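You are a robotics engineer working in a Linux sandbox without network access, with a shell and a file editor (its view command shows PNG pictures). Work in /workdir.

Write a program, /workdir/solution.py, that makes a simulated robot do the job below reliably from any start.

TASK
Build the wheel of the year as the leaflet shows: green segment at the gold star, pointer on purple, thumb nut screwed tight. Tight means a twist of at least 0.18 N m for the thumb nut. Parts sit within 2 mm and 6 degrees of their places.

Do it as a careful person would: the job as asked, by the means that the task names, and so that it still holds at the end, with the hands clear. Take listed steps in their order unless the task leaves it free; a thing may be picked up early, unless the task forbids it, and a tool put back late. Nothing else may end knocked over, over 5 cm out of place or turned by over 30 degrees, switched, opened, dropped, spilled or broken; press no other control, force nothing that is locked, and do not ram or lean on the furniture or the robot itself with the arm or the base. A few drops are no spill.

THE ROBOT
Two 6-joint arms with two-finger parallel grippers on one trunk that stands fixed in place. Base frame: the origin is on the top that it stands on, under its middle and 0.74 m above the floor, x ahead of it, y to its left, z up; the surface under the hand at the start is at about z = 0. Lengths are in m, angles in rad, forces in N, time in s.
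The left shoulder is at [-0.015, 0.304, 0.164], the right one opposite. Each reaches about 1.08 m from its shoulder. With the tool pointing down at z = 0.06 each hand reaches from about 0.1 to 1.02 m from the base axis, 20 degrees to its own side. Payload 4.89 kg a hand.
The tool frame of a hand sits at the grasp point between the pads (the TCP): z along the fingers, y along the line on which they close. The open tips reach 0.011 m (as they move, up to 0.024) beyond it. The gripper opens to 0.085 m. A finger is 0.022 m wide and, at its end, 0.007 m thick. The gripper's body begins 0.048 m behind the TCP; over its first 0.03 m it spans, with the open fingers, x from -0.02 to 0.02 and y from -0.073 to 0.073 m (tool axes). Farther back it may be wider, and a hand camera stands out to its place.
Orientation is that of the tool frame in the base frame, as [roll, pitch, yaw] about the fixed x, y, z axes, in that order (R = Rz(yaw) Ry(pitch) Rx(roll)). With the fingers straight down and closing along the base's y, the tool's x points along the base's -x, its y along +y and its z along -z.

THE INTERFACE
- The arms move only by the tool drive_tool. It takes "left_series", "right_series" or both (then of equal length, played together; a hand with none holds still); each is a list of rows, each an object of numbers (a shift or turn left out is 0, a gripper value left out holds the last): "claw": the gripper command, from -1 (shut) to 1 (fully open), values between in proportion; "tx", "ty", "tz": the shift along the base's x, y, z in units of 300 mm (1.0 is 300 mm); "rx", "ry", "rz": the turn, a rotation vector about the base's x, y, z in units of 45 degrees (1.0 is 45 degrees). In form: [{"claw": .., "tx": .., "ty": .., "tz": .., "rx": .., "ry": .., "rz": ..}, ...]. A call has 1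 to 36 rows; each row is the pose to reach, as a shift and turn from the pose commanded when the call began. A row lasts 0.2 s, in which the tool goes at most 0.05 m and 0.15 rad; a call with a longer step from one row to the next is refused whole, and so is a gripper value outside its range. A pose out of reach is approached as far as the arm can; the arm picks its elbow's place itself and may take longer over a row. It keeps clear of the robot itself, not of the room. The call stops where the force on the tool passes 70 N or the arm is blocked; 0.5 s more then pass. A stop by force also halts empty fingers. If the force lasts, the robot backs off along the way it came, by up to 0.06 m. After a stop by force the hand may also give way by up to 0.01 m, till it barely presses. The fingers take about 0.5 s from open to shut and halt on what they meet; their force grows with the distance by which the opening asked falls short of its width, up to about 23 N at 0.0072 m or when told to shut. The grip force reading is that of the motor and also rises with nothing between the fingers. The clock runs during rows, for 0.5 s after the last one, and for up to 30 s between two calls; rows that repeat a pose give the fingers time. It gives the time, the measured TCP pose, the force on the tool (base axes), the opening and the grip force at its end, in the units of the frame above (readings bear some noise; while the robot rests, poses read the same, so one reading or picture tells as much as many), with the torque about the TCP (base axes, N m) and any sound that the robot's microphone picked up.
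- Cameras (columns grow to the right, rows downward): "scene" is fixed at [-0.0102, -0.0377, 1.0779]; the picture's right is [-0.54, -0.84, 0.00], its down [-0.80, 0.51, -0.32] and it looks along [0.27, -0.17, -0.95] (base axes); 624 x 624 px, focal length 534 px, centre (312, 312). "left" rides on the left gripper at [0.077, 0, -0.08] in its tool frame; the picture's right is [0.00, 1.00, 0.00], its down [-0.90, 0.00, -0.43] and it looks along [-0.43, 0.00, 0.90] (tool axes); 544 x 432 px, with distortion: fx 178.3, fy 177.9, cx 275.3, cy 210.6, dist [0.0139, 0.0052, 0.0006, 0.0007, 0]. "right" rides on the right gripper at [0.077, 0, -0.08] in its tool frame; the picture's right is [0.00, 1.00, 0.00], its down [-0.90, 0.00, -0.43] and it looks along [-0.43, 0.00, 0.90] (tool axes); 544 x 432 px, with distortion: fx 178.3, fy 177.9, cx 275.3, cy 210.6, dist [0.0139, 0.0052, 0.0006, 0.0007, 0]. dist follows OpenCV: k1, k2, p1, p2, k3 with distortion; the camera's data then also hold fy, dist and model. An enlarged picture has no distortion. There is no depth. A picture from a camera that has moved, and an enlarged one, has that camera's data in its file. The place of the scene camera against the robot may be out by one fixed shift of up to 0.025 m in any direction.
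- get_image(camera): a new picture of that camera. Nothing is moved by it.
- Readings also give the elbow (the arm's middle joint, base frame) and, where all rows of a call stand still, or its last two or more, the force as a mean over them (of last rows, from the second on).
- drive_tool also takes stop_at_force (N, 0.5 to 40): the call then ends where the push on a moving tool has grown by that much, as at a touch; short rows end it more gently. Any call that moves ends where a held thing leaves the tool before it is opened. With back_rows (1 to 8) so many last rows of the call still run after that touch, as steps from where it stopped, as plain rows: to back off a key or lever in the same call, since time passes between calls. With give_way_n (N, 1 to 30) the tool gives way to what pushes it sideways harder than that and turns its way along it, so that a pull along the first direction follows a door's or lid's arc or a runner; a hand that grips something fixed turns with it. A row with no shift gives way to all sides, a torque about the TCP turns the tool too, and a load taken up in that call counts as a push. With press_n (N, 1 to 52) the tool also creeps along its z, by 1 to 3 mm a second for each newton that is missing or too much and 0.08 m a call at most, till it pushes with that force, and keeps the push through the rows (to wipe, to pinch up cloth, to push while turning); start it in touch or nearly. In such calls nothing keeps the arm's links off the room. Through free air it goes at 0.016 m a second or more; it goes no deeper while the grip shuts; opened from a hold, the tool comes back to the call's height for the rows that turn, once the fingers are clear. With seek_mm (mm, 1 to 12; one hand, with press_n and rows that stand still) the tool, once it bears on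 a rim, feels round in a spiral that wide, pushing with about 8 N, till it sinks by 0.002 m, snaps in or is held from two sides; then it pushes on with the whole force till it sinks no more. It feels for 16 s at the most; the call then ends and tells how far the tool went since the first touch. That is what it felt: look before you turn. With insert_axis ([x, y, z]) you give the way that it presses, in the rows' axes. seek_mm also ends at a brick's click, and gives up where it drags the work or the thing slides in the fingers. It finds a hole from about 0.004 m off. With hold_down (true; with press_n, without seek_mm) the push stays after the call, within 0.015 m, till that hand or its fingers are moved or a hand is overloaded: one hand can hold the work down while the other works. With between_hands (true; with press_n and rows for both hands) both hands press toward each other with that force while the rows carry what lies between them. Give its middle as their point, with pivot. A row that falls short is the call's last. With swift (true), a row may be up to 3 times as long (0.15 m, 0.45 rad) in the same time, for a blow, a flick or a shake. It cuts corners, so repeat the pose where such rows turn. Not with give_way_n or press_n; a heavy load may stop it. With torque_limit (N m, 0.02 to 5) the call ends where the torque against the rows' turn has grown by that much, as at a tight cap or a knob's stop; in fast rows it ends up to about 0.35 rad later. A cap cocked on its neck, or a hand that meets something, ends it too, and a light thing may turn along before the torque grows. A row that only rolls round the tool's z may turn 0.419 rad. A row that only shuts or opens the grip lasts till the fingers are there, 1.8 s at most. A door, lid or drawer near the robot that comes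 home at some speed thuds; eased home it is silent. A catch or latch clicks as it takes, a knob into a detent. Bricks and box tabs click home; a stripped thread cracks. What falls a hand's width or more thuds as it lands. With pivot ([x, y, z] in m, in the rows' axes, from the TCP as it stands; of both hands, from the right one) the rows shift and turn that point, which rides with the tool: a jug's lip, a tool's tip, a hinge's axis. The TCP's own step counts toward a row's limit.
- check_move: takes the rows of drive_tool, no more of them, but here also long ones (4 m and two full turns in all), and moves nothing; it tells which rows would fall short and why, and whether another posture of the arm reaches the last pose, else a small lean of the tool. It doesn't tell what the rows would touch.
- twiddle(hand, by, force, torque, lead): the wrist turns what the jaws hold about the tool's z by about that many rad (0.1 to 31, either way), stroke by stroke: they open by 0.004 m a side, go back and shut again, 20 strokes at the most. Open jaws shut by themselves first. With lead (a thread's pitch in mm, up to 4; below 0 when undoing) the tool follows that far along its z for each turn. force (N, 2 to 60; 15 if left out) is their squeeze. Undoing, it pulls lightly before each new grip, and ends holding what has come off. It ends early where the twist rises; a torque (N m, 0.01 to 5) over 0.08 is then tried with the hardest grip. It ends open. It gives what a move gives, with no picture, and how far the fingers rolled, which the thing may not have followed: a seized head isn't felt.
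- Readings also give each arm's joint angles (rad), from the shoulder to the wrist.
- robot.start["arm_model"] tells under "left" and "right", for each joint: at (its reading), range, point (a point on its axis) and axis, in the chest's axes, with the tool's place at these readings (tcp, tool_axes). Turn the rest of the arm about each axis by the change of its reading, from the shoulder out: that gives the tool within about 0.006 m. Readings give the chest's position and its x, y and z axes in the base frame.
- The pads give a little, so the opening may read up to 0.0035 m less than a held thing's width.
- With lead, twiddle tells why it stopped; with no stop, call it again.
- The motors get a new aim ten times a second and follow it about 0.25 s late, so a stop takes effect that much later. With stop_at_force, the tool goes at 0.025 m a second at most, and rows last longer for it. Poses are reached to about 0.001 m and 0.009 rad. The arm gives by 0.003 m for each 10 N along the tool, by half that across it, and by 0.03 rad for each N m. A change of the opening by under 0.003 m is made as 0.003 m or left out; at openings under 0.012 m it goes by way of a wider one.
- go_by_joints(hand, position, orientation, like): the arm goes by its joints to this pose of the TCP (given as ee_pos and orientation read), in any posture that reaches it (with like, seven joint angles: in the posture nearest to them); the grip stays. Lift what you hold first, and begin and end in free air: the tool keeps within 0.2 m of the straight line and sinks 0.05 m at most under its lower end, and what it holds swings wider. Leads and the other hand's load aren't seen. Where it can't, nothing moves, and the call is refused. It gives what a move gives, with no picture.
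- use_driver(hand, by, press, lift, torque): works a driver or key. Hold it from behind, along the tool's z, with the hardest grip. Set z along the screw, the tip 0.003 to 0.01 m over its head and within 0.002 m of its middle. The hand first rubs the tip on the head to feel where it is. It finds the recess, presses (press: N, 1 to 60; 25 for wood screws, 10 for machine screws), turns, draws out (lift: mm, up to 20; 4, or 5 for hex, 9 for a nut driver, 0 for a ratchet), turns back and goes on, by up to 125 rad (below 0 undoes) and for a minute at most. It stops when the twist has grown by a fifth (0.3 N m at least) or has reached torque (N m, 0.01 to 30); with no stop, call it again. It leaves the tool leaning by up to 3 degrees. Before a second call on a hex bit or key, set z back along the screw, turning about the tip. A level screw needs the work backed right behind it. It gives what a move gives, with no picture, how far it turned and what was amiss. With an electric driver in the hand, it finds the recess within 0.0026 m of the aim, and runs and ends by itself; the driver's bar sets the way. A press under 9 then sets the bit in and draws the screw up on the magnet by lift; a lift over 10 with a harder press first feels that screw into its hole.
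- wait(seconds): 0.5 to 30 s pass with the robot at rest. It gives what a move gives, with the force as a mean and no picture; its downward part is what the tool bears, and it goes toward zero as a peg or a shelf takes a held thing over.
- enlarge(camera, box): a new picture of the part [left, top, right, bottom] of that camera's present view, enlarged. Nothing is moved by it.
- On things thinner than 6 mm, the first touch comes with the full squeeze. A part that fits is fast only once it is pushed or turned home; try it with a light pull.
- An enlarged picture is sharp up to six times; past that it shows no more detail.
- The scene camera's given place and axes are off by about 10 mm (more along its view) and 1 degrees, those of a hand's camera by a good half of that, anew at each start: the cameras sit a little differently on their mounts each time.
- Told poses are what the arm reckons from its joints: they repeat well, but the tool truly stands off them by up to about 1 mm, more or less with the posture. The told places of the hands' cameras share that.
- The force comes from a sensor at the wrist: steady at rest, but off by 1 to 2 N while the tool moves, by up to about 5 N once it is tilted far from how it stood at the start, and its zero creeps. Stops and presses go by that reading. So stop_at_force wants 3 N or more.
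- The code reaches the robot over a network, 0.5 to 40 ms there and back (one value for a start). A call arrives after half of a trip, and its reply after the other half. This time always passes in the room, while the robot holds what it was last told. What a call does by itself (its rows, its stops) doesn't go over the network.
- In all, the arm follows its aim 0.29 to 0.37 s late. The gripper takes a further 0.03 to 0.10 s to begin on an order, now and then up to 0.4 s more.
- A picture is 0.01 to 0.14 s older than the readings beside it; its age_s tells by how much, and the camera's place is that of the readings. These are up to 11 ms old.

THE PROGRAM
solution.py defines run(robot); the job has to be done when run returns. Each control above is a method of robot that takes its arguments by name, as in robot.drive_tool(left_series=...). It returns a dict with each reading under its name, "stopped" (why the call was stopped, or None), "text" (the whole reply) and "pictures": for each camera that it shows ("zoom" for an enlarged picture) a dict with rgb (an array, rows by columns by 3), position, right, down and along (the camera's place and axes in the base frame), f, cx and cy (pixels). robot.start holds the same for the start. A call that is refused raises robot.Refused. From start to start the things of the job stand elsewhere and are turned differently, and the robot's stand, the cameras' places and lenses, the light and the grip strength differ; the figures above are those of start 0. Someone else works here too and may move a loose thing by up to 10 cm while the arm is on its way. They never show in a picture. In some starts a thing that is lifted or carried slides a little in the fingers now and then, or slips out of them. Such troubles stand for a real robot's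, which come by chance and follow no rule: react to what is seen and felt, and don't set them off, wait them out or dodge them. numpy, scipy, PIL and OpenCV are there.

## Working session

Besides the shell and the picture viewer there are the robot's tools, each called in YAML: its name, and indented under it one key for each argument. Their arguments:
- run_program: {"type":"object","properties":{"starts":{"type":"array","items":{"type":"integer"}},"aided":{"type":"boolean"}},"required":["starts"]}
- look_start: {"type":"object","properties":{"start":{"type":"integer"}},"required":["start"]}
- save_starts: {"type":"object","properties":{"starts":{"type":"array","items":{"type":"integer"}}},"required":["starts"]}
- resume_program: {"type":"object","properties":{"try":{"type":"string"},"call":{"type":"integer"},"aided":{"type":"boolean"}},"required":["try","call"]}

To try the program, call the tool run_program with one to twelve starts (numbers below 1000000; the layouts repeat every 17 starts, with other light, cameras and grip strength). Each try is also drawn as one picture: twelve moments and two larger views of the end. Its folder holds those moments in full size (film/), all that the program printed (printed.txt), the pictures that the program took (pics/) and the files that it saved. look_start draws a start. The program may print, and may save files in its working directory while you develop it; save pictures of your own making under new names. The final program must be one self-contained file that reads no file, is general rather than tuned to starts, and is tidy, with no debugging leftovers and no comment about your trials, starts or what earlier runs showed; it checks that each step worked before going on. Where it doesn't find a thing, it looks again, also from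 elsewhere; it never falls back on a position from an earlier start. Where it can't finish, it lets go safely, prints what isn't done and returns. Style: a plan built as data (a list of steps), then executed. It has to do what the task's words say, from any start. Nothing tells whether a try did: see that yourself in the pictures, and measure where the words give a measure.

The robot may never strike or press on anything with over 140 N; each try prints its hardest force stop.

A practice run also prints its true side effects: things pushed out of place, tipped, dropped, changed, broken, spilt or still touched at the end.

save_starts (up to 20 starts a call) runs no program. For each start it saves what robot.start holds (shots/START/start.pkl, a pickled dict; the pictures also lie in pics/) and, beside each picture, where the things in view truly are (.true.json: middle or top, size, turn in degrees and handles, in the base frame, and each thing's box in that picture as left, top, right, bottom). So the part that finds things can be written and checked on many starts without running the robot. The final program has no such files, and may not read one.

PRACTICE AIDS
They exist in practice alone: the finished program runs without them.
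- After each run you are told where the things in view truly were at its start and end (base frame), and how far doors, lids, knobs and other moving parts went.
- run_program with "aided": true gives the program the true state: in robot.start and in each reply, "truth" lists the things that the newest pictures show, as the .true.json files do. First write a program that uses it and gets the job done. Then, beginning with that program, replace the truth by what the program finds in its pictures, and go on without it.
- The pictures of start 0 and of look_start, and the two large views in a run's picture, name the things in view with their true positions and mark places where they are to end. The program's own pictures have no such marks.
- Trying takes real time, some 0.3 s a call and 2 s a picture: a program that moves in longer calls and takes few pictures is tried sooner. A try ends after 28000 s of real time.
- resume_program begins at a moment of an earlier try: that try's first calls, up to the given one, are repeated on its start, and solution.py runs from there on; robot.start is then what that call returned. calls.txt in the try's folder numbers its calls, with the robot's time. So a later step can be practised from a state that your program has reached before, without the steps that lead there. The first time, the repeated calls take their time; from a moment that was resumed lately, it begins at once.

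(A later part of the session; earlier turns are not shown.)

```bash
cd /workdir && cat src/c_vision.py src/d_arm.py
```

```text
# ---------------------------------------------------------------- seeing

# How far a fit may stray from its guess: three shifts and three turns in the part's frame.
IN_PLANE = np.array([1e-2, 1e-2, 3e-5, 1e-4, 1e-4, 0.2])
IN_FINGERS = np.array([1e-2, 1e-2, 1e-2, 1e-3, 0.2, 0.2])
UP_AND_DOWN = np.array([1e-4, 1e-4, 1e-2, 1e-4, 1e-4, 1e-4])
FREE = np.array([1e-2, 1e-2, 1e-2, 0.2, 0.2, 0.2])


def chroma(rgb):
    """Hue and saturation as one complex number."""
    rgb = np.asarray(rgb, float)
    return rgb @ np.exp(2j * np.pi / 3 * np.arange(3)) / np.maximum(rgb.max(axis=-1), 1)


def told_camera(picture):
    pose = shift(*picture["position"])
    pose[:3, :3] = Rotation.from_matrix(np.c_[picture["right"], picture["down"], picture["along"]]).as_matrix()
    return pose


class View:
    """An undistorted picture of a hand camera, with the parts that the gripper hides masked."""

    def __init__(self, picture, arm):
        self.told = told_camera(picture)
        self.camera, self.table_colour = self.told @ arm.mount_error, arm.table_colour
        self.f, self.centre = picture["f"], np.array([picture["cx"], picture["cy"]]) - 0.5
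        self.rgb = np.ascontiguousarray(picture["rgb"][..., :3])
        self.level = self.rgb.astype(np.float32) + 30
        self.tone = np.log(self.level)
        self.clear = np.zeros(self.rgb.shape[:2], np.uint8)
        self.clear[3:-3, 3:-3] = 1
        for block in gripper_blocks(arm.opening):
            self.hide(apply(arm.pose, block))

    def project(self, points):
        local = apply(inverse(self.camera), points)
        return self.f * local[..., :2] / np.maximum(local[..., 2:], 1e-3) + self.centre

    def hide(self, corners):
        hull = cv2.convexHull(np.round(self.project(corners)).astype(np.int32))
        cv2.fillConvexPoly(self.clear, hull, 0)

    def without(self, *things):
        """The same view with these things (shape, pose) masked as well."""
        view = copy(self)
        view.clear = self.clear.copy()
        for shape, pose in things:
            view.hide(apply(pose, shape.corners))
        return view

    @staticmethod
    def pick(image, pixels):
        pixels = np.clip(pixels, -9, 9999).astype(np.float32)
        grid = pixels.reshape(len(pixels), -1, 2)
        values = cv2.remap(image, grid, None, cv2.INTER_LINEAR, borderMode=cv2.BORDER_REPLICATE)
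        return values.reshape(pixels.shape[:-1] + image.shape[2:])

    def sees(self, points):
        return self.pick(self.clear, self.project(points)) > 0

    def colours(self, points):
        """The colours at those of the points that are in sight."""
        return self.pick(self.rgb, self.project(points))[self.sees(points)].astype(float)

    def shows_table(self, points):
        return abs(chroma(self.pick(self.rgb, self.project(points))) - self.table_colour) < 0.13

    def pixel_size(self, point):
        return max(apply(inverse(self.camera), point)[2], 0.02) / self.f

    def edges_near(self, pixels, normals, reach):
        """The offset to the nearest clear edge along each normal, in pixels, and its strength."""
        offsets = np.arange(-reach - 2, reach + 2.01, 0.5)
        line = pixels[:, None] + offsets[:, None] * normals[:, None]
        along = normals[:, None, ::-1] * (1, -1)
        profile = sum(self.pick(self.level, line + side * along) for side in (-1, 0, 1))
        profile /= profile.mean(axis=1, keepdims=True)
        slope = 2 * np.linalg.norm(ndimage.gaussian_filter1d(profile, 1.6, axis=1, order=1), axis=2)
        before, middle, after = slope[:, 3:-5], slope[:, 4:-4], slope[:, 5:-3]
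        strength = middle ** 2 / (middle ** 2 + 0.05 ** 2) * (middle >= before) * (middle > after)
        merit = strength * middle ** 0.25 * np.exp(-0.5 * (offsets[4:-4] / (0.7 * reach)) ** 2)
        best = np.arange(len(pixels)), merit.argmax(axis=1)
        bend = np.minimum(before[best] - 2 * middle[best] + after[best], -1e-9)
        fraction = np.clip(0.5 * (before[best] - after[best]) / bend, -0.5, 0.5)
        return offsets[4:-4][best[1]] + 0.5 * fraction, strength[best]


def edge_terms(view, shape, pose, reach):
    """Linearised distances from a shape's visible edges to those in the picture."""
    points, normals = apply(pose, shape.edges[:, :3]), shape.edges[:, 3:6] @ pose[:3, :3].T
    sight = view.camera[:3, 3] - points
    facing = (sight * normals).sum(axis=1) / np.linalg.norm(sight, axis=1)
    keep = view.sees(points) & ((shape.edges[:, 6] == 0) | (facing > 0.15))
    if keep.sum() < 8:
        return np.zeros((0, 6)), np.zeros(0), np.zeros(0)
    points, pixels = points[keep], view.project(points[keep])
    along = view.project(points + 1e-4 * np.cross(pose[:3, 2], normals[keep])) - pixels
    across = along[:, ::-1] * (1, -1) / np.linalg.norm(along, axis=1, keepdims=True)
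    size = view.pixel_size(pose[:3, 3])
    offsets, strength = view.edges_near(pixels, across, max(reach / size, 1.5))
    moved = [view.project(apply(pose @ nudge(1e-5 * axis), shape.edges[keep, :3])) for axis in np.eye(6)]
    slopes = np.stack([((m - pixels) * across).sum(axis=1) / 1e-5 for m in moved], axis=1)
    return slopes * size, offsets * size, strength


def fit(views, shape, guess, leeway, reach=0.004):
    """Fits a shape's edges to the pictures. Gives its pose and the share of edges that match."""
    pose = guess
    fine = max(0.0003, 0.6 * min(view.pixel_size(guess[:3, 3]) for view in views))
    for scale in np.r_[np.geomspace(max(reach, 2 * fine), 2 * fine, 7), 2 * fine, 2 * fine]:
        slopes, offsets, strength = map(np.concatenate, zip(*(edge_terms(v, shape, pose, scale) for v in views)))
        if len(offsets) < 20:
            return guess, 0.0
        relative = inverse(guess) @ pose
        strayed = np.r_[relative[:3, 3], rotation_between(np.eye(4), relative)]
        stiffness = (0.3 * scale / leeway) ** 2
        step = np.zeros(6)
        for _ in range(4):
            weights = strength / (1 + ((offsets - slopes @ step) / (0.3 * scale)) ** 2) ** 2
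            step = np.linalg.solve((slopes.T * weights) @ slopes + np.diag(stiffness),
                                   slopes.T @ (weights * offsets) - stiffness * strayed)
        pose = pose @ nudge(step)
    return pose, float(np.mean((abs(offsets) < 1.3 * fine) & (strength > 0.3)))


def best_fit(view, shape, guesses, leeway, reaches):
    fits = [fit([view], shape, guess, leeway, reach) for guess, reach in product(guesses, reaches)]
    return max(fits, key=lambda result: result[1])


def plane_grid(frame, half, step):
    axis = np.arange(-round(half / step), round(half / step) + 1) * step
    x, y = np.meshgrid(axis, axis, indexing="ij")
    return axis, apply(frame, np.stack([x, y, np.zeros_like(x)], axis=-1))


def candidates(view, shape, frame, half, count, turns=None):
    """The poses within a square on the frame's x-y plane where the shape's outline matches best."""
    turns = shape.turns if turns is None else turns
    step = np.clip(half / 100, 0.001, 0.0016)
    axis, points = plane_grid(frame @ shift(z=shape.height), half + shape.radius, step)
    blur = max(0.01, 0.4 * step / view.pixel_size(frame[:3, 3]))
    flat = view.pick(cv2.GaussianBlur(view.tone, (0, 0), blur), view.project(points))
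    slope = (ndimage.gaussian_filter(flat, (1, 1, 0), order=(1, 0, 0))
             + 1j * ndimage.gaussian_filter(flat, (1, 1, 0), order=(0, 1, 0)))
    directions = (slope ** 2).sum(axis=2) / ((abs(slope) ** 2).sum(axis=2) + 0.04 ** 2) * view.sees(points)
    size = [fft.next_fast_len(len(axis))] * 2
    spectrum = fft.fft2(directions.astype(np.complex64), size)
    top = shape.edges[(shape.edges[:, 6] == 0) & (shape.edges[:, 2] <= shape.height)]
    best, best_turn = np.zeros((2, *directions.shape))
    for angle in turns:
        cells = np.round(apply(turn(z=angle), top[:, :3])[:, :2] / step).astype(int)
        kernel = np.zeros(size, np.complex64)
        np.add.at(kernel, tuple(cells.T), ((top[:, 3] + 1j * top[:, 4]) * np.exp(1j * angle)) ** 2 / len(top))
        score = fft.ifft2(spectrum * fft.fft2(kernel).conj()).real[:len(axis), :len(axis)]
        best_turn[score > best] = angle
        best = np.maximum(best, score)
    inside = abs(axis) <= half
    best *= np.outer(inside, inside) * (best == ndimage.maximum_filter(best, 9))
    order = np.argsort(-best, axis=None)[:count]
    return [frame @ shift(axis[i], axis[j]) @ turn(z=best_turn[i, j])
            for i, j in zip(*np.unravel_index(order, best.shape)) if best[i, j] > 0.3]


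# ---------------------------------------------------------------- moving

WRIST_OFFSET = 0.134  # the tool stands this far beside the plane of its arm
HIGH = 0.34           # with the TCP this high, the hand clears everything on the table
MOST_ROLL = 2.93      # leaves the wrist some room for corrections before its stop

# The way to the parking place, between the arm's base and the mast: inward bearing, radius.
PARKING = ((0.9, 0.36), (1.55, 0.258), (2.85, 0.258), (3.1, 0.45))


class Arm:
    """One arm with its gripper and camera."""

    def __init__(self, robot, side):
        self.robot, self.side, self.sign = robot, side, 1 if side == "left" else -1
        self.base = np.add(robot.start["arm_model"][side]["point"][0], robot.start["chest position"])[:2]
        self.read(robot.start)
        self.lens = robot.start["pictures"][side]
        self.camera_mount = inverse(self.pose) @ told_camera(self.lens)
        self.mount_error, self.table_colour = np.eye(4), None
        self.parked = self.laden = False

    def read(self, reply):
        self.pose = shift(*reply[f"{self.side}_ee_pos"])
        self.pose[:3, :3] = Rotation.from_euler("xyz", reply[f"{self.side}_orientation"]).as_matrix()
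        self.opening = reply[f"{self.side}_width"]
        return reply

    def look(self, centre, half):
        """An enlarged picture of a level square."""
        height, width = self.lens["rgb"].shape[:2]
        square = np.array(list(product((-half, half), (-half, half), (0, 0.03))))
        local = apply(inverse(self.pose @ self.camera_mount @ self.mount_error), centre[:3, 3] + square)
        pixels = self.lens["f"] * local[:, :2] / np.maximum(local[:, 2:], 0.01) + (self.lens["cx"], self.lens["cy"])
        low, high = (np.clip(p, 0, (width, height)).astype(int) for p in (pixels.min(axis=0), pixels.max(axis=0)))
        if (high - low).min() < 20:
            raise Setback("the place to look at is out of sight")
        picture = self.robot.enlarge(camera=self.side, box=[*low.tolist(), *high.tolist()])["pictures"]["zoom"]
        return View(picture, self)

    def plane(self, bearing, radius):
        """The heading of the arm's plane for a TCP at this bearing and radius."""
        return bearing + self.sign * np.arcsin(min(WRIST_OFFSET / radius, 1))

    def polar(self, pose):
        """A pose as bearing and radius about the base, height, wrist roll and lean (x, y)."""
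        x, y = pose[:2, 3] - self.base
        bearing, radius = wrap(np.arctan2(y, x) + self.sign) - self.sign, np.hypot(x, y)
        upright = pose @ DOWN
        lean = np.array([-upright[1, 2], upright[0, 2]]) / np.sinc(tilt(upright) / np.pi)
        roll = wrap(heading(turn(*-lean) @ upright) - self.plane(bearing, radius))
        return np.array([bearing, radius, pose[2, 3], roll, *lean])

    def cartesian(self, polar):
        bearing, radius, z, roll, *lean = polar
        x, y = self.base + radius * np.array([np.cos(bearing), np.sin(bearing)])
        return shift(x, y, z) @ turn(*lean) @ turn(z=self.plane(bearing, radius) + roll) @ DOWN

    def path(self, waypoints, stride=1.0):
        """Poses a row apart along polar waypoints, so that the wrist never passes its stop."""
        poses = []
        for a, b in zip(waypoints, waypoints[1:]):
            samples = [self.cartesian(polar) for polar in np.linspace(a, b, 9)]
            length = max(np.linalg.norm(q[:3, 3] - p[:3, 3]) for p, q in zip(samples, samples[1:]))
            angle = max(np.linalg.norm(rotation_between(p, q)) for p, q in zip(samples, samples[1:]))
            rows = 8 * max(length / (0.024 if self.laden else 0.045), angle / 0.135)
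            poses += [self.cartesian(polar) for polar in np.linspace(a, b, int(np.ceil(rows / stride)) + 1)[1:]]
        return poses

    def rows(self, poses):
        rows, last = [], np.zeros(3)
        for pose in poses:
            vector = rotation_between(self.pose, pose)
            the_long_way = vector * (1 - 2 * np.pi / max(np.linalg.norm(vector), 1e-9))
            last = min(vector, the_long_way, key=lambda option: np.linalg.norm(option - last))
            values = np.r_[(pose[:3, 3] - self.pose[:3, 3]) / 0.3, last / (np.pi / 4)]
            rows.append(dict(zip(("tx", "ty", "tz", "rx", "ry", "rz"), values.tolist())))
        return rows

    def can_follow(self, waypoints):
        waypoints = [self.polar(self.pose), *waypoints]
        stride = len(self.path(waypoints)) / (36 - len(waypoints))
        try:
            reply = self.robot.check_move(**{f"{self.side}_series": self.rows(self.path(waypoints, max(stride, 1)))})
        except self.robot.Refused:
            return False
        return "every row is in reach" in reply["text"]

    def drive(self, poses, opening=None, **options):
        claw = {} if opening is None else {"claw": float(np.clip(2 * opening / FULL_OPENING - 1, -1, 1))}
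        rows = [{**row, **claw} for row in self.rows(poses)]
        stopped = self.read(self.robot.drive_tool(**{f"{self.side}_series": rows}, **options))["stopped"] or ""
        if self.laden and (self.opening < EMPTY or "left the tool" in stopped):
            raise Setback("the part has slipped from the fingers")
        return stopped

    def follow(self, waypoints):
        """Goes along polar waypoints and checks that the hand arrives."""
        poses = self.path([self.polar(self.pose), *waypoints])
        for first in range(0, len(poses), 34):
            stretch = poses[first:first + 34]
            stopped = self.drive(stretch + stretch[-1:])
            if stopped or np.linalg.norm(stretch[-1][:3, 3] - self.pose[:3, 3]) > 0.008:
                raise Setback(f"the {self.side} hand did not arrive ({stopped or 'out of reach'})")

    def glide(self, target, step=0.03, **options):
        """A short straight move. Gives the reason if it was stopped."""
        move, vector = target[:3, 3] - self.pose[:3, 3], rotation_between(self.pose, target)
        count = min(int(max(np.linalg.norm(move) / step, np.linalg.norm(vector) / 0.1)) + 1, 35)
        attitude = shift(*-self.pose[:3, 3]) @ self.pose
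        poses = [shift(*self.pose[:3, 3] + move * share) @ turn(*vector * share) @ attitude
                 for share in np.arange(1, count + 1) / count]
        return self.drive(poses + poses[-1:], **options)

    def set_opening(self, opening):
        self.drive([self.pose], opening)

    def ways_to(self, target, floor):
        """Ways to a pose that cross the table at the floor height or above, each with its detour."""
        start, end = self.polar(self.pose), self.polar(target)
        for height, bulge in product((floor, floor + 0.02, 0.2, HIGH), (0, -0.07, 0.07, -0.14)):
            up, down = climb(start, height), climb(end, height)
            middle = (up[-1] + down[-1]) / 2 + (0, bulge, 0, 0, 0, 0)
            yield [*up, middle, *down[::-1], end], 4 * abs(height - floor) + abs(bulge)

    def can_reach(self, *poses):
        """Whether the hand could come down from above to the first pose and go on through the rest."""
        goals = [self.polar(pose) for pose in poses]
        way = [*climb(self.polar(self.pose), HIGH), *climb(goals[0], HIGH)[::-1], *goals]
        return all(abs(goal[3]) < MOST_ROLL for goal in goals) and self.can_follow(way)

    def parking_way(self):
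        return [np.array([-self.sign * bearing, radius, HIGH + 0.02, 0, 0, 0]) for bearing, radius in PARKING]

    def stand_aside(self):
        """Clears the middle of the table."""
        here = self.polar(self.pose)
        aside = np.array([-self.sign * 0.1, 0.33, HIGH + 0.02, np.clip(here[3], -2.5, 2.5), 0, 0])
        if not self.parked and abs(here - aside).max() > 0.03:
            self.follow([*climb(here, HIGH + 0.02), aside])

    def park(self):
        """Clears the arm's own side of the table as well."""
        if not self.parked:
            self.follow(climb(self.polar(self.pose), HIGH + 0.02) + self.parking_way())
            self.parked = True

    def unpark(self):
        if self.parked:
            self.follow(self.parking_way()[::-1])
            self.parked = False


def climb(polar, height):
    """Polar waypoints up to a height: straight up at first, then within easy reach at that height."""
    height = max(height, polar[2])
    clear = np.r_[polar[:2], min(polar[2] + 0.06, height), polar[3:]]
    easy = np.clip(polar[1], 0.26, 0.96 - 0.6 * height) if height > clear[2] else polar[1]
    return [clear, np.r_[polar[0], easy, height, polar[3:]]]
```

```bash
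cd /workdir && cat src/e_bench.py
```

```text
# ---------------------------------------------------------------- knowing what lies where

SURE, FAIR = 0.6, 0.45  # shares of matching edges: to believe a new find, and to confirm an old one
PAINTS = {"green": (75, 130, 65), "white": (242, 228, 215), "yellow": (238, 205, 50), "pink": (245, 150, 185),
          "orange": (250, 130, 50), "red": (190, 45, 45), "blue": (55, 95, 185), "purple": (130, 65, 165)}


def find_disc(view, around, half):
    """The disc's pose, with x toward the gold star, and how well it fits."""
    level = FREE * (1, 1, 1, 0.1, 0.1, 1)
    spikes, notches = circle(0.005, MARK_RADIUS, count=5), circle(0.0085, MARK_RADIUS, count=5, start=np.pi / 5)
    probes = np.c_[np.vstack([spikes, notches]), np.full(10, DISC_TOP)]
    found = [(around, 0.0)]
    for guess, height in product(candidates(view, RIM, around, half, 2), (-0.005, 0.005)):
        rim, _ = fit([view], RIM, guess @ shift(z=height), level, 0.008)
        poses = [rim @ turn(z=angle) for angle in np.radians(np.arange(0, 360, 0.5))]
        gold = view.pick(view.tone, view.project(np.array([apply(pose, probes) for pose in poses]))) @ (1, 0.5, -1)
        found.append(fit([view], DISC, poses[np.argmax(gold @ np.repeat([1, -1], 5))], level, 0.002))
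    return max(found, key=lambda result: result[1])


def solve_mount(sightings):
    """The camera's mounting error and the disc's pose that explain all (view, disc pose) pairs."""
    def rays(camera, disc):
        local = apply(inverse(camera) @ disc, DISC.corners)
        return local[:, :2] / local[:, 2:]

    def residuals(x):
        disc = shift(*x[6:9]) @ turn(z=x[9])
        errors = [rays(view.told @ nudge(x[:6]), disc) - rays(view.camera, seen) for view, seen in sightings]
        return np.r_[np.ravel(errors) / 0.01, x[:3] / 0.006, x[3:6] / 0.01, x[8] / 0.0007]

    first = sightings[0][1]
    x = least_squares(residuals, np.r_[np.zeros(6), first[:2, 3], 0, heading(first)]).x
    return nudge(x[:6]), shift(*x[6:9]) @ turn(z=x[9])


@dataclass(eq=False)
class Part:
    shape: Shape
    pose: np.ndarray
    colour: complex = 0j
    evidence: dict = field(default_factory=dict)
    seen_close: bool = False
    mounted: bool = False
    missed_grips: int = 0

    def seen(self, view, pose, quality, close=False):
        self.pose = pose
        self.evidence[tuple(view.told[:3, 3].round(2))] = quality - 0.5
        self.note_colour(view, pose, close)

    def note_colour(self, view, pose, close=False):
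        """Of the colours seen on the part's face, the least washed-out is kept."""
        face = view.colours(apply(pose, edge(self.shape.outline, self.shape.height)[:, :3] * (0.8, 0.8, 1)))
        if close:
            face = face[np.argsort(-abs(chroma(face)))[:len(face) // 3]]
        if len(face) > 10:
            self.colour = max(self.colour, chroma(np.median(face, axis=0)), key=abs)
            self.seen_close |= close

    def mismatch(self, colour):
        """How unlike a paint the part looks. From afar, glare may wash any paint toward white."""
        if self.seen_close:
            return -0.5 if colour == min(COLOURS, key=lambda other: abs(self.colour - chroma(PAINTS[other]))) else 1
        glare = np.linspace(0, 1, 21) * (chroma(PAINTS["white"]) - chroma(PAINTS[colour]))
        return (abs(self.colour - chroma(PAINTS[colour]) - glare) + 0.3 * abs(glare)).min()

    @property
    def certainty(self):
        """Above 1 for a real part. The nut's plain outline has to be seen from two places."""
        return sum(self.evidence.values()) / (0.55 if self.shape in LIES[NUT] else 0.28)


class Bench:
    """The disc, the parts, and the footprint of everything else on the table."""
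    CELL = 0.005

    def __init__(self):
        self.disc = np.eye(4)
        self.parts = []
        self.axis, self.cells = plane_grid(np.eye(4), 1.0, self.CELL)
        self.seen, self.open = np.zeros((2, *self.cells.shape[:2]), bool)
        self.room = np.ones(self.seen.shape)

    def seat(self, name):
        return self.disc @ SEATS[name]

    def move_disc(self, pose):
        for part in self.parts:
            if part.mounted:
                part.pose = pose @ inverse(self.disc) @ part.pose
        self.disc = pose

    def fit_disc(self, view):
        """Brings the disc's pose up to date from a close picture. Tells whether it is still there."""
        view = view.without(*[(part.shape, part.pose) for part in self.parts if part.mounted])
        pose, quality = best_fit(view, DISC, [self.disc], IN_PLANE, (0.002, 0.004, 0.008))
        if quality > FAIR:
            self.move_disc(pose)
        return quality > FAIR

    def part(self, name):
        """The part of this name, or None. The segments are named all together, by their colours."""
        alike = [part for part in self.parts if part.shape in LIES[SHAPES[name]] and part.certainty > 1]
        if name not in COLOURS:
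            return max(alike, key=lambda part: part.certainty, default=None)
        costs = [[part.mismatch(colour) for part in alike] for colour in COLOURS]
        return {COLOURS[i]: alike[j] for i, j in zip(*linear_sum_assignment(costs)) if costs[i][j] < 0.35}.get(name)

    def others(self, part):
        return [other for other in self.parts if other is not part and other.certainty > 1]

    def known_at(self, shape, pose):
        return next((part for part in self.parts
                     if part.shape in LIES[shape] and np.linalg.norm(part.pose[:3, 3] - pose[:3, 3]) < 0.012), None)

    def add(self, part):
        self.parts.append(part)
        return part

    def scan(self, view, centre, half):
        """Records the parts that lie on the bare table within a square."""
        for shape in (SEGMENT, POINTER, NUT):
            rim = edge(shape.outline, shape.height / 2)
            ring = rim[:, :3] + 0.015 * rim[:, 3:6]
            for guess in candidates(view, shape, centre, half, 8):
                pose, quality = fit([view], shape, guess, IN_PLANE)
                around, known = apply(pose, ring), self.known_at(shape, pose)
                sight = view.sees(around)
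                if quality > SURE and sight.mean() > 0.7 and view.shows_table(around)[sight].mean() > 0.6:
                    (known or self.add(Part(shape, pose))).seen(view, pose, quality)
                elif quality > 0.85 and known:
                    known.note_colour(view, pose)

    def scan_for_stray(self, views, lies, centre, half):
        """Looks in several pictures for an unknown part that may lie aslant, on top of anything."""
        slants = [turn()] + [turn(*circle(0.3, count=4)[i]) for i in range(4)]
        fits = []
        for view, shape, height in product(views[-2:], lies, (0.0, 0.018, 0.034)):
            for guess in candidates(view, shape, at_height(centre, height), half, 6):
                if not self.known_at(shape, guess):
                    rough, _ = best_fit(view, shape, [guess @ slant for slant in slants], FREE, [0.006])
                    pose, quality = fit(views, shape, rough, FREE, 0.008)
                    if pose[2, 3] > -0.003 and not self.known_at(shape, pose):
                        fits.append((pose, quality, shape))
        pose, quality, shape = max(fits, key=lambda result: result[1], default=(centre, 0, lies[0]))
        part = Part(shape, on_table(pose) if lies_flat(pose) else pose)
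        for view in views:
            part.seen(view, part.pose, quality)
        return self.add(part) if quality > SURE and part.certainty > 1 else None

    def map_clutter(self, view):
        """Whatever has never looked like table, disc or part is taken for something tall."""
        sight = view.sees(self.cells)
        covered = ndimage.binary_closing(sight & ~view.shows_table(self.cells), iterations=3)
        self.seen |= sight
        self.open |= ndimage.binary_erosion(sight, iterations=3) & ~ndimage.binary_fill_holes(covered)
        for pose, radius in [(self.disc, DISC_RADIUS)] + [(part.pose, part.shape.radius) for part in self.parts]:
            self.open |= np.linalg.norm(self.cells[..., :2] - pose[:2, 3], axis=2) < radius + 0.005
        clutter = ndimage.binary_opening(ndimage.binary_erosion(self.seen, iterations=3) & ~self.open, iterations=2)
        self.room = self.CELL * (ndimage.distance_transform_edt(~clutter) - ndimage.distance_transform_edt(clutter))

    def crowding(self, tool_poses):
        """For each pose, how far the hand would intrude on a margin round the clutter."""
        centres = np.array([apply(pose, HAND_BALLS[:, :3]) for pose in tool_poses])
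        cells = np.clip(np.round((centres[..., :2] - self.axis[0]) / self.CELL).astype(int), 0, len(self.axis) - 1)
        intrusion = np.maximum(HAND_BALLS[:, 3] + 0.03 - self.room[cells[..., 0], cells[..., 1]], 0)
        return ((intrusion / 0.03) ** 2 * (centres[..., 2] - HAND_BALLS[:, 3] < CLUTTER_TOP)).sum(axis=1)

    def hits_stud(self, part_poses):
        return any(gap(pose, self.disc) < 0.062 and pose[2, 3] < STUD_TOP + 0.002 for pose in part_poses)

    def obstruction(self, part, grip):
        """How far the disc or another part would stand above the tips, where the fingers close."""
        things = [(DISC.edges, self.disc), (edge(circle(0.011), STUD_TOP), self.disc)]
        things += [(other.shape.edges, other.pose) for other in self.others(part)]
        points = np.vstack([apply(pose, edges[:, :3]) for edges, pose in things])
        x, y, z = apply(inverse(part.pose @ grip.pose), points).T
        between = (abs(x) < 0.013) & (abs(y) < grip.opening / 2 + 0.009)
        return np.max(finger_reach(grip.width) - z[between], initial=0)

    def free_spot(self, part, bases):
        """The nearest place on the table with room for the part and the fingers, in both arms' reach."""
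        def distance(point):
            return np.linalg.norm(self.cells[..., :2] - point[:2], axis=2)

        slack = [self.room - 0.1, distance(self.disc[:, 3]) - DISC_RADIUS - 0.06, self.cells[..., 0] - 0.12]
        slack += [0.26 - abs(distance(base) - 0.53) for base in bases]
        slack += [distance(other.pose[:, 3]) - other.shape.radius - part.shape.radius - 0.02
                  for other in self.others(part)]
        cost = distance(part.pose[:, 3]) + 10 * np.maximum(-np.min(slack, axis=0), 0) + ~self.open
        return shift(*self.cells.reshape(-1, 3)[cost.argmin()]) @ turn(z=heading(part.pose))
```

```bash
cd /workdir && cat src/f_job.py
```

```text
# ---------------------------------------------------------------- the job

ATTEMPTS = 12
CARRY_HEIGHT = 0.048  # of a carried part's underside
# Heights above its seat at which a part is lined up, may first touch, and comes to rest unturned.
HOVER = {SEGMENT: 0.028, POINTER: 0.029, NUT: 0.020}
ENTRY = {SEGMENT: 0.0175, POINTER: 0.012, NUT: 0.0125}
REST = {SEGMENT: 0.0, POINTER: 0.0, NUT: 0.007}
TWIST, PITCH = 0.26, 0.00125
# How far a part is tipped at a time. The pointer is stood on its tip, and topples the rest of the way.
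TIPPING = {POINTER_OVER: 1.92, NUT_OVER: np.pi / 2, NUT_ON_SIDE: np.pi / 2}

# Where the hands look from, for the left arm: x, y, yaw. The right arm's are mirrored.
LOOKOUTS = ((0.38, 0.04, 0.0), (0.40, 0.38, 1.4), (0.22, -0.25, -1.5))
MORE_LOOKOUTS = ((0.28, 0.22, 2.2), (0.48, 0.25, 0.3), (0.42, 0.55, 0.6), (0.30, -0.34, -0.4), (0.25, 0.0, 2.0))
# Yaw and offsets from the disc's middle for the pictures that calibrate a camera.
CALIBRATION = ((1.0, 0.02, 0.04, 0.14), (0.3, 0.02, -0.05, 0.11), (-0.4, 0.03, 0.05, 0.12), (-1.0, 0.02, -0.04, 0.15),
               (0.0, 0.02, 0.0, 0.2))


@dataclass
class Load:
    """A part in the fingers, and its pose in the tool frame."""
    part: Part
    hold: np.ndarray


class Builder:
    def __init__(self, robot):
        self.robot = robot
        self.arms = {side: Arm(robot, side) for side in ("left", "right")}
        self.arm = self.arms["left"]
        self.bench = Bench()
        self.grips = {shape: grips_of(shape) for shape in LIES}
        self.grips_used = Counter()
        self.load = None

    # ---- getting about

    def get_ready(self):
        for arm in sorted(self.arms.values(), key=lambda arm: abs(arm.pose[1, 3])):
            arm.stand_aside()

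    def work_with(self, arm, place=None):
        """Makes room for an arm to work at a place, or anywhere."""
        other = self.arms["right" if arm.side == "left" else "left"]
        if place is None or max(other.sign * pose[1, 3] for pose in (place, self.bench.disc)) > 0.13:
            if not other.parked and not arm.parked:
                arm.stand_aside()
            other.park()
        other.stand_aside()
        arm.unpark()
        self.arm = arm

    def travel(self, target):
        """Goes to a pose by the lowest, shortest way that is in reach and clear of the clutter."""
        arm, load = self.arm, self.load
        floor = max(CARRY_HEIGHT - (target @ load.hold)[2, 3], 0) + target[2, 3] if load else 0.11
        usual = self.bench.crowding([arm.pose, target]).max()

        def cost(option):
            way, detour = option
            crossing = arm.path(way[1:4]) or [target]
            hits_stud = bool(load) and self.bench.hits_stud([pose @ load.hold for pose in crossing])
            return np.maximum(self.bench.crowding(crossing) - usual, 0).sum() + detour + 100 * hits_stud

        for way, _ in sorted(arm.ways_to(target, floor), key=cost):
            if arm.can_follow(way):
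                return arm.follow(way)
        raise OutOfReach(f"the {arm.side} arm has no way to {target[:3, 3].round(2)}")

    def visit(self, poses):
        """Goes to each of the poses that is in reach, and yields there."""
        for pose in poses:
            try:
                self.travel(pose)
            except OutOfReach:
                continue
            yield pose

    def withdraw(self):
        self.clear_hand()
        self.arm.stand_aside()

    # ---- looking

    def lookouts(self, places):
        return [shift(x, self.arm.sign * y, HIGH) @ turn(z=self.arm.sign * yaw) @ DOWN for x, y, yaw in places]

    def viewpoints(self, place):
        """Poses that show a place from several sides."""
        yaw = heading(self.arm.pose @ DOWN) - 0.5 * self.arm.polar(self.arm.pose)[3]
        poses = [shift(*place[:2, 3]) @ turn(z=yaw + spin) @ shift(0.02, 0, 0.2) @ DOWN
                 for spin in (0.6, -0.6, -1.7, 1.7, 2.8)]
        return [pose if self.bench.crowding([pose])[0] < 0.5 else at_height(pose, HIGH) for pose in poses]

    def sight_disc(self, poses):
        for pose in self.visit(poses + self.lookouts(LOOKOUTS + MORE_LOOKOUTS)):
            below = shift(*apply(pose, (0.05, 0, 0))[:2])
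            view = self.arm.look(below, 0.28)
            disc, quality = find_disc(view, below, 0.22)
            if quality > FAIR:
                return view, disc
        raise Setback("the disc is not to be seen")

    def find_disc_again(self):
        _, disc = self.sight_disc(self.viewpoints(self.bench.disc)[:2])
        self.bench.move_disc(on_table(disc))

    def calibrate(self):
        arm = self.arm
        arm.mount_error = np.eye(4)
        view, disc = self.sight_disc([])
        around = apply(disc, np.c_[circle(DISC_RADIUS + 0.02, count=90), np.zeros(90)])
        arm.table_colour = chroma(np.median(view.colours(around), axis=0))
        sightings = [(view, disc)]
        middle = shift(*disc[:2, 3])
        for _ in self.visit([middle @ turn(z=yaw) @ shift(*offset) @ DOWN for yaw, *offset in CALIBRATION]):
            arm.mount_error, disc = solve_mount(sightings)
            view = arm.look(middle, 0.13)
            seen, quality = find_disc(view, disc, 0.03)
            if quality > SURE and gap(seen, disc) < 0.02 and abs(wrap(heading(seen) - heading(disc))) < 0.1:
                sightings.append((view, seen))
            if len(sightings) == 5:
                break
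        if len(sightings) < 4:
            raise Setback(f"too few clear pictures to calibrate the {arm.side} camera")
        arm.mount_error, self.bench.disc = solve_mount(sightings)

    def look_both_ways(self):
        for across in (-0.16, 0.16):
            centre = shift(*apply(self.arm.pose, (0.04, across, 0))[:2])
            view = self.arm.look(centre, 0.19)
            self.bench.scan(view, centre, 0.24)
            self.bench.map_clutter(view)

    def survey(self, side):
        self.work_with(self.arms[side])
        self.calibrate()
        for _ in self.visit(self.lookouts(LOOKOUTS)):
            self.look_both_ways()

    def look_round(self, shape, place):
        """Looks round a place for a stray part, however it lies. Tells whether there is one."""
        centre, views = shift(*place[:2, 3]), []
        for _ in self.visit(self.viewpoints(centre)):
            views.append(self.arm.look(centre, 0.14))
            if len(views) > 1 and self.bench.scan_for_stray(views, LIES[shape], centre, 0.13):
                return True
        return False

    def search(self, name):
        """Looks over the whole table, and on the disc, until the part is found."""
        for arm in sorted(self.arms.values(), key=lambda arm: arm is not self.arm):
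            self.work_with(arm)
            for _ in self.visit(self.lookouts(MORE_LOOKOUTS + LOOKOUTS)):
                self.look_both_ways()
                if self.bench.part(name):
                    return
            if self.look_round(SHAPES[name], self.bench.disc) and self.bench.part(name):
                return
        raise Setback(f"the {name} part is not to be seen")

    def find_again(self, part, place):
        """Forgets a part that is not where it was thought to be, and looks for it round a place."""
        self.bench.parts.remove(part)
        self.look_round(part.shape, place)

    def check_place(self, part):
        """Sees from close by where a loose part lies, and which way up. Tells how far off it was."""
        view, before, fits = self.arm.look(part.pose, 0.06), part.pose, []
        for shape in LIES[part.shape]:
            guesses = [before, *candidates(view, shape, before, 0.02, 2, np.radians(np.arange(-20, 21, 5)))]
            fits.append((*best_fit(view, shape, guesses, IN_PLANE, (0.002, 0.004)), shape))
        pose, quality, shape = max(fits, key=lambda result: result[1])
        if quality < SURE:
            self.find_again(part, before)
            raise Setback("the part was not where it had been seen")
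        part.shape = shape
        part.seen(view, pose, quality, close=True)
        return gap(before, pose)

    def is_seated(self, view, shape, seat):
        pose, quality = fit([view], shape, seat, IN_PLANE, 0.002)
        return quality > FAIR and gap(pose, seat) < 0.0018 and np.linalg.norm(rotation_between(seat, pose)) < 0.08

    # ---- handling

    def plan_grip(self, name, part, grips, goal):
        """Brings out an arm that can take the part to its goal, and gives the best grip for that."""
        def strain(arm):
            radius = arm.polar(part.pose @ DOWN)[1]
            return max(radius - 0.85, 0.26 - radius, 0), radius

        def cost(grip):
            poses = [place @ grip.pose for place in (part.pose, goal)]
            rolls = sum(self.arm.polar(pose)[3] ** 2 for pose in poses)
            return (self.bench.crowding(poses).sum() + 1000 * self.bench.obstruction(part, grip) + 2000 * grip.wobble
                    + 10 * grip.lean + 0.02 * rolls + 0.5 * self.grips_used[name, grip])

        for arm in sorted(self.arms.values(), key=strain) if grips else ():
            self.work_with(arm, part.pose)
            for grip in sorted(grips, key=cost):
                poses = [place @ grip.pose for place in (part.pose, goal)]
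                if all(arm.can_reach(shift(z=0.065) @ pose, pose) for pose in poses):
                    self.grips_used[name, grip] += 1
                    return grip
        raise OutOfReach(f"neither arm reaches the {name} part")

    def pick(self, name, part, grip):
        arm, shape = self.arm, part.shape
        self.travel(shift(z=0.065) @ part.pose @ grip.pose)
        self.check_place(part)
        for _ in range(3):
            arm.glide(part.pose @ shift(z=part.shape.height + 0.005) @ grip.pose, opening=grip.opening)
            if self.check_place(part) < 0.003:
                break
        if part.shape is not shape:
            raise Setback(f"from close by, the {name} part lies another way up")
        if self.bench.part(name) is not part:
            raise Setback(f"from close by, this is not the {name} part")
        arm.glide(part.pose @ grip.pose, 0.004, stop_at_force=5)
        if (inverse(part.pose) @ arm.pose)[2, 3] - grip.pose[2, 3] < shape.height - 0.006:
            arm.set_opening(0)
            if -0.004 - 8 * grip.wobble < arm.opening - grip.width < 0.004:
                self.load, arm.laden = Load(part, inverse(arm.pose) @ part.pose), True
                arm.glide(shift(z=0.025) @ arm.pose, 0.015)
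                return
        part.missed_grips += 1
        self.let_go(grip.opening)
        raise Setback(f"the fingers did not get round the {name} part")

    def fetch(self, name, part):
        """Takes up a part so that it can be seated. One that lies awkwardly is moved out first."""
        def grip_for_seating():
            grips = [grip for grip in self.grips[part.shape]
                     if grip.can_seat and self.bench.obstruction(part, grip) < 0.004 and part.missed_grips < 2]
            return self.plan_grip(name, part, grips, self.bench.seat(name))

        try:
            grip = grip_for_seating()
        except OutOfReach:
            self.move(name, part, self.free_spot(part))
            grip = grip_for_seating()
        self.pick(name, part, grip)

    def move(self, name, part, spot):
        self.pick(name, part, self.plan_grip(name, part, self.grips[part.shape], spot))
        self.set_down(spot)

    def turning_spot(self, part, grip):
        """A clear spot beside the disc, from which a leaning hand reaches out over the disc."""
        def cost(spot):
            lack = [0.16 - gap(spot, other.pose) for other in self.bench.others(part)]
            lack += [0.3 - np.linalg.norm(spot[:2, 3] - arm.base) for arm in self.arms.values()]
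            return self.bench.crowding([spot @ grip.pose])[0] + 100 * max(*lack, 0) + gap(spot, part.pose)

        bearings = np.radians(np.outer((1, -1), np.arange(50, 91, 5))).ravel()
        return min((shift(*self.bench.disc[:2, 3]) @ turn(z=bearing) @ shift(0.3) for bearing in bearings), key=cost)

    def turn_over(self, name, part):
        """Tips a part that lies the wrong way up: the hand takes it leaning far over, and rolls round."""
        shape = part.shape
        grip = Grip(shape, np.pi, 1.0)
        spot = self.turning_spot(part, grip)
        self.move(name, part, spot)
        self.work_with(self.arms["left" if heading(spot) > 0 else "right"], spot)
        self.pick(name, part, grip)
        tipped = turn(y=TIPPING[shape]) @ shift(z=-shape.height / 2)
        self.load.hold = self.load.hold @ inverse(tipped) @ shift(z=apply(tipped, shape.corners)[:, 2].min())
        self.set_down(spot @ turn(z=np.pi))
        if shape is NUT_OVER:
            part.shape = NUT_ON_SIDE  # it keeps its heading, so that the next turn goes the same way
        else:
            self.find_again(part, part.pose)

    def free_spot(self, part):
        return self.bench.free_spot(part, [arm.base for arm in self.arms.values()])

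    def let_go(self, opening=None):
        arm = self.arm
        self.load, arm.laden = None, False
        arm.set_opening(opening or arm.opening + 0.012)
        arm.glide(shift(z=0.06) @ arm.pose)

    def set_down(self, spot):
        """Puts the held part down at a spot, turned if need be; failing that, right where it is."""
        arm, part, grasp = self.arm, self.load.part, inverse(self.load.hold)
        next(self.visit(shift(z=0.025) @ spot @ turn(z=spin) @ grasp for spin in (0, 1, -1, 2, -2)), None)
        part.pose, part.missed_grips = on_table(arm.pose @ self.load.hold), 0
        arm.glide(shift(z=-0.001) @ part.pose @ grasp, 0.002, stop_at_force=4)
        self.let_go()

    def clear_hand(self):
        """After a setback: puts a held part down, or finds a dropped one."""
        arm, load = self.arm, self.load
        if not load:
            return
        arm.read(self.robot.wait(seconds=0.5))
        if arm.opening < EMPTY:
            self.let_go(FULL_OPENING)
            self.find_again(load.part, arm.pose)
        else:
            self.set_down(self.free_spot(load.part))

    def measure_hold(self, view):
        """Finds the held part in a picture; it may have slid or tipped in the fingers."""
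        load, shape = self.load, self.load.part.shape
        guesses = [shift(z=-slide) @ self.arm.pose @ load.hold @ turn(y=tip)
                   for slide, tip in product((0, 0.004, 0.008), (0, -0.2, 0.2))]
        held, quality = best_fit(view, shape, guesses, FREE if shape is NUT else IN_FINGERS, (0.002, 0.006))
        if quality < SURE:
            raise Setback("the part is not seen in the fingers")
        load.hold = inverse(self.arm.pose) @ held
        return held

    def hover_pose(self, name):
        return shift(z=HOVER[SHAPES[name]]) @ self.bench.seat(name) @ inverse(self.load.hold)

    def line_up(self, name):
        """Brings the held part exactly above its seat, by seeing both in one picture."""
        arm = self.arm
        for _ in range(5):
            view = arm.look(shift(*(arm.pose[:3, 3] + self.bench.disc[:3, 3]) / 2), 0.1)
            held = self.measure_hold(view)
            if not self.bench.fit_disc(view.without((SHAPES[name], held))):
                self.find_disc_again()
                self.travel(self.hover_pose(name))
                continue
            goal = self.hover_pose(name)
            if gap(arm.pose, goal) < 0.0012 and np.linalg.norm(rotation_between(arm.pose, goal)) < 0.03:
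                return
            arm.glide(goal)
        raise Setback(f"the {name} part cannot be lined up with its seat")

    def lower_home(self, name):
        """Lowers the part onto its seat, feeling its way if it catches. Tells whether it got there."""
        arm, shape = self.arm, SHAPES[name]
        home = self.bench.seat(name) @ inverse(self.load.hold)

        def is_home():
            return arm.pose[2, 3] - home[2, 3] < REST[shape] + 0.0028

        heights = np.r_[ENTRY[shape], np.arange(ENTRY[shape], REST[shape] - 0.004, -0.002)]
        arm.drive([shift(z=z) @ home for z in heights], stop_at_force=5)
        if not is_home():
            arm.drive([arm.pose] * 3, press_n=12, seek_mm=2, insert_axis=[0, 0, -1])
        return is_home()

    def place(self, name):
        self.travel(self.hover_pose(name))
        for _ in range(3):
            self.line_up(name)
            if self.lower_home(name):
                return
            self.arm.glide(at_height(self.arm.pose, self.hover_pose(name)[2, 3]), 0.01)
        raise Setback(f"the {name} part does not go onto its seat")

    def mount(self, name):
        self.clear_hand()
        if not self.bench.part(name):
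            self.search(name)
        part = self.bench.part(name)
        if part.shape is not SHAPES[name]:
            self.turn_over(name, part)
            raise Setback(f"the {name} part lay the wrong way up, and has been turned")
        self.fetch(name, part)
        self.place(name)
        if part.shape is NUT:
            self.turn_nut(2 * np.pi)
        self.let_go()
        part.pose = shift(z=max(REST[part.shape] - PITCH, 0)) @ self.bench.seat(name)
        part.mounted = True
        view = self.arm.look(part.pose, 0.06)
        if not self.is_seated(view, part.shape, part.pose) and self.doubtful({name: part.pose}):
            self.find_again(part, part.pose)
            raise Setback(f"the {name} part is not seated")

    # ---- the nut

    def turn_nut(self, angle):
        """Screws the nut down by an angle, or up if below 0. Tells whether it has become tight."""
        reply = self.robot.twiddle(hand=self.arm.side, by=float(angle), force=15, torque=TWIST,
                                   lead=float(1000 * PITCH * np.sign(angle)))
        return "torque asked for" in (self.arm.read(reply)["stopped"] or "")

    def nut_height(self):
        """How far the nut stands above its seat."""
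        self.travel(shift(*self.bench.disc[:2, 3], 0.135) @ turn(z=heading(self.arm.pose @ DOWN)) @ DOWN)
        view = self.arm.look(self.bench.disc, 0.11)
        if not self.bench.fit_disc(view):
            self.find_disc_again()
            raise Setback("the disc was not where it had been seen")
        seat = self.bench.seat("nut")
        pose, quality = best_fit(view, NUT, [shift(z=z) @ seat for z in (0, 0.003, 0.006)], UP_AND_DOWN, [0.002])
        if quality < FAIR:
            raise Setback("the nut is not seen on the stud")
        self.bench.part("nut").pose = pose
        return pose[2, 3] - seat[2, 3]

    def work_nut(self, angle):
        """Turns the nut where it stands and lets go. Tells whether it has held the twist twice over."""
        arm = self.arm
        grip = Grip(NUT, heading(arm.pose @ DOWN))
        target = shift(*self.bench.part("nut").pose[:3, 3]) @ shift(z=0.003) @ grip.pose
        arm.glide(shift(z=0.02) @ target, opening=grip.opening)
        arm.glide(target, 0.004, stop_at_force=5)
        tight = self.turn_nut(angle) and self.turn_nut(np.copysign(1.5, angle))
        self.let_go()
        return tight

    def tighten(self):
        height = self.nut_height()
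        for _ in range(4):
            tight = self.work_nut(min(2 * np.pi * (height / PITCH + 1), 20))
            height = self.nut_height()
            if tight and height < 0.002:
                return
            if tight:
                self.work_nut(-2 * np.pi)
                raise Setback("the nut binds before it is down")
        raise Setback("the nut does not become tight")

    # ---- checking

    def doubtful(self, places):
        """The names of those parts that no picture of the wheel shows in their places."""
        places = {name: inverse(self.bench.disc) @ pose for name, pose in places.items()}
        for _ in self.visit(self.viewpoints(self.bench.disc)):
            view = self.arm.look(self.bench.disc, 0.12)
            if not self.bench.fit_disc(view):
                self.find_disc_again()
                continue
            places = {name: pose for name, pose in places.items()
                      if not self.is_seated(view, SHAPES[name], self.bench.disc @ pose)}
            if not places:
                break
        return list(places)

    def inspect(self, *names):
        amiss = self.doubtful({name: self.bench.seat(name) for name in names})
        if amiss and "pointer" not in names:
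            for name in amiss:
                if self.bench.part(name):
                    self.bench.part(name).mounted = False
                self.mount(name)
        if amiss:
            raise Setback("not seen in place: " + ", ".join(amiss))


def carry_out(builder, step, *arguments):
    """Attempts a step until it has worked. Tells whether it has."""
    for _ in range(ATTEMPTS):
        try:
            getattr(builder, step)(*arguments)
            return True
        except (Setback, builder.robot.Refused) as setback:
            print(step, *arguments, "-", setback)
    return False


def run(robot):
    builder = Builder(robot)
    for index, step in enumerate(PLAN):
        if not carry_out(builder, *step):
            carry_out(builder, "withdraw")
            print("Not done:", "; ".join(" ".join(step) for step in PLAN[index:] if step != ("withdraw",)))
            return
    print("The wheel is built: segments and pointer seen in place, thumb nut tight.")
```

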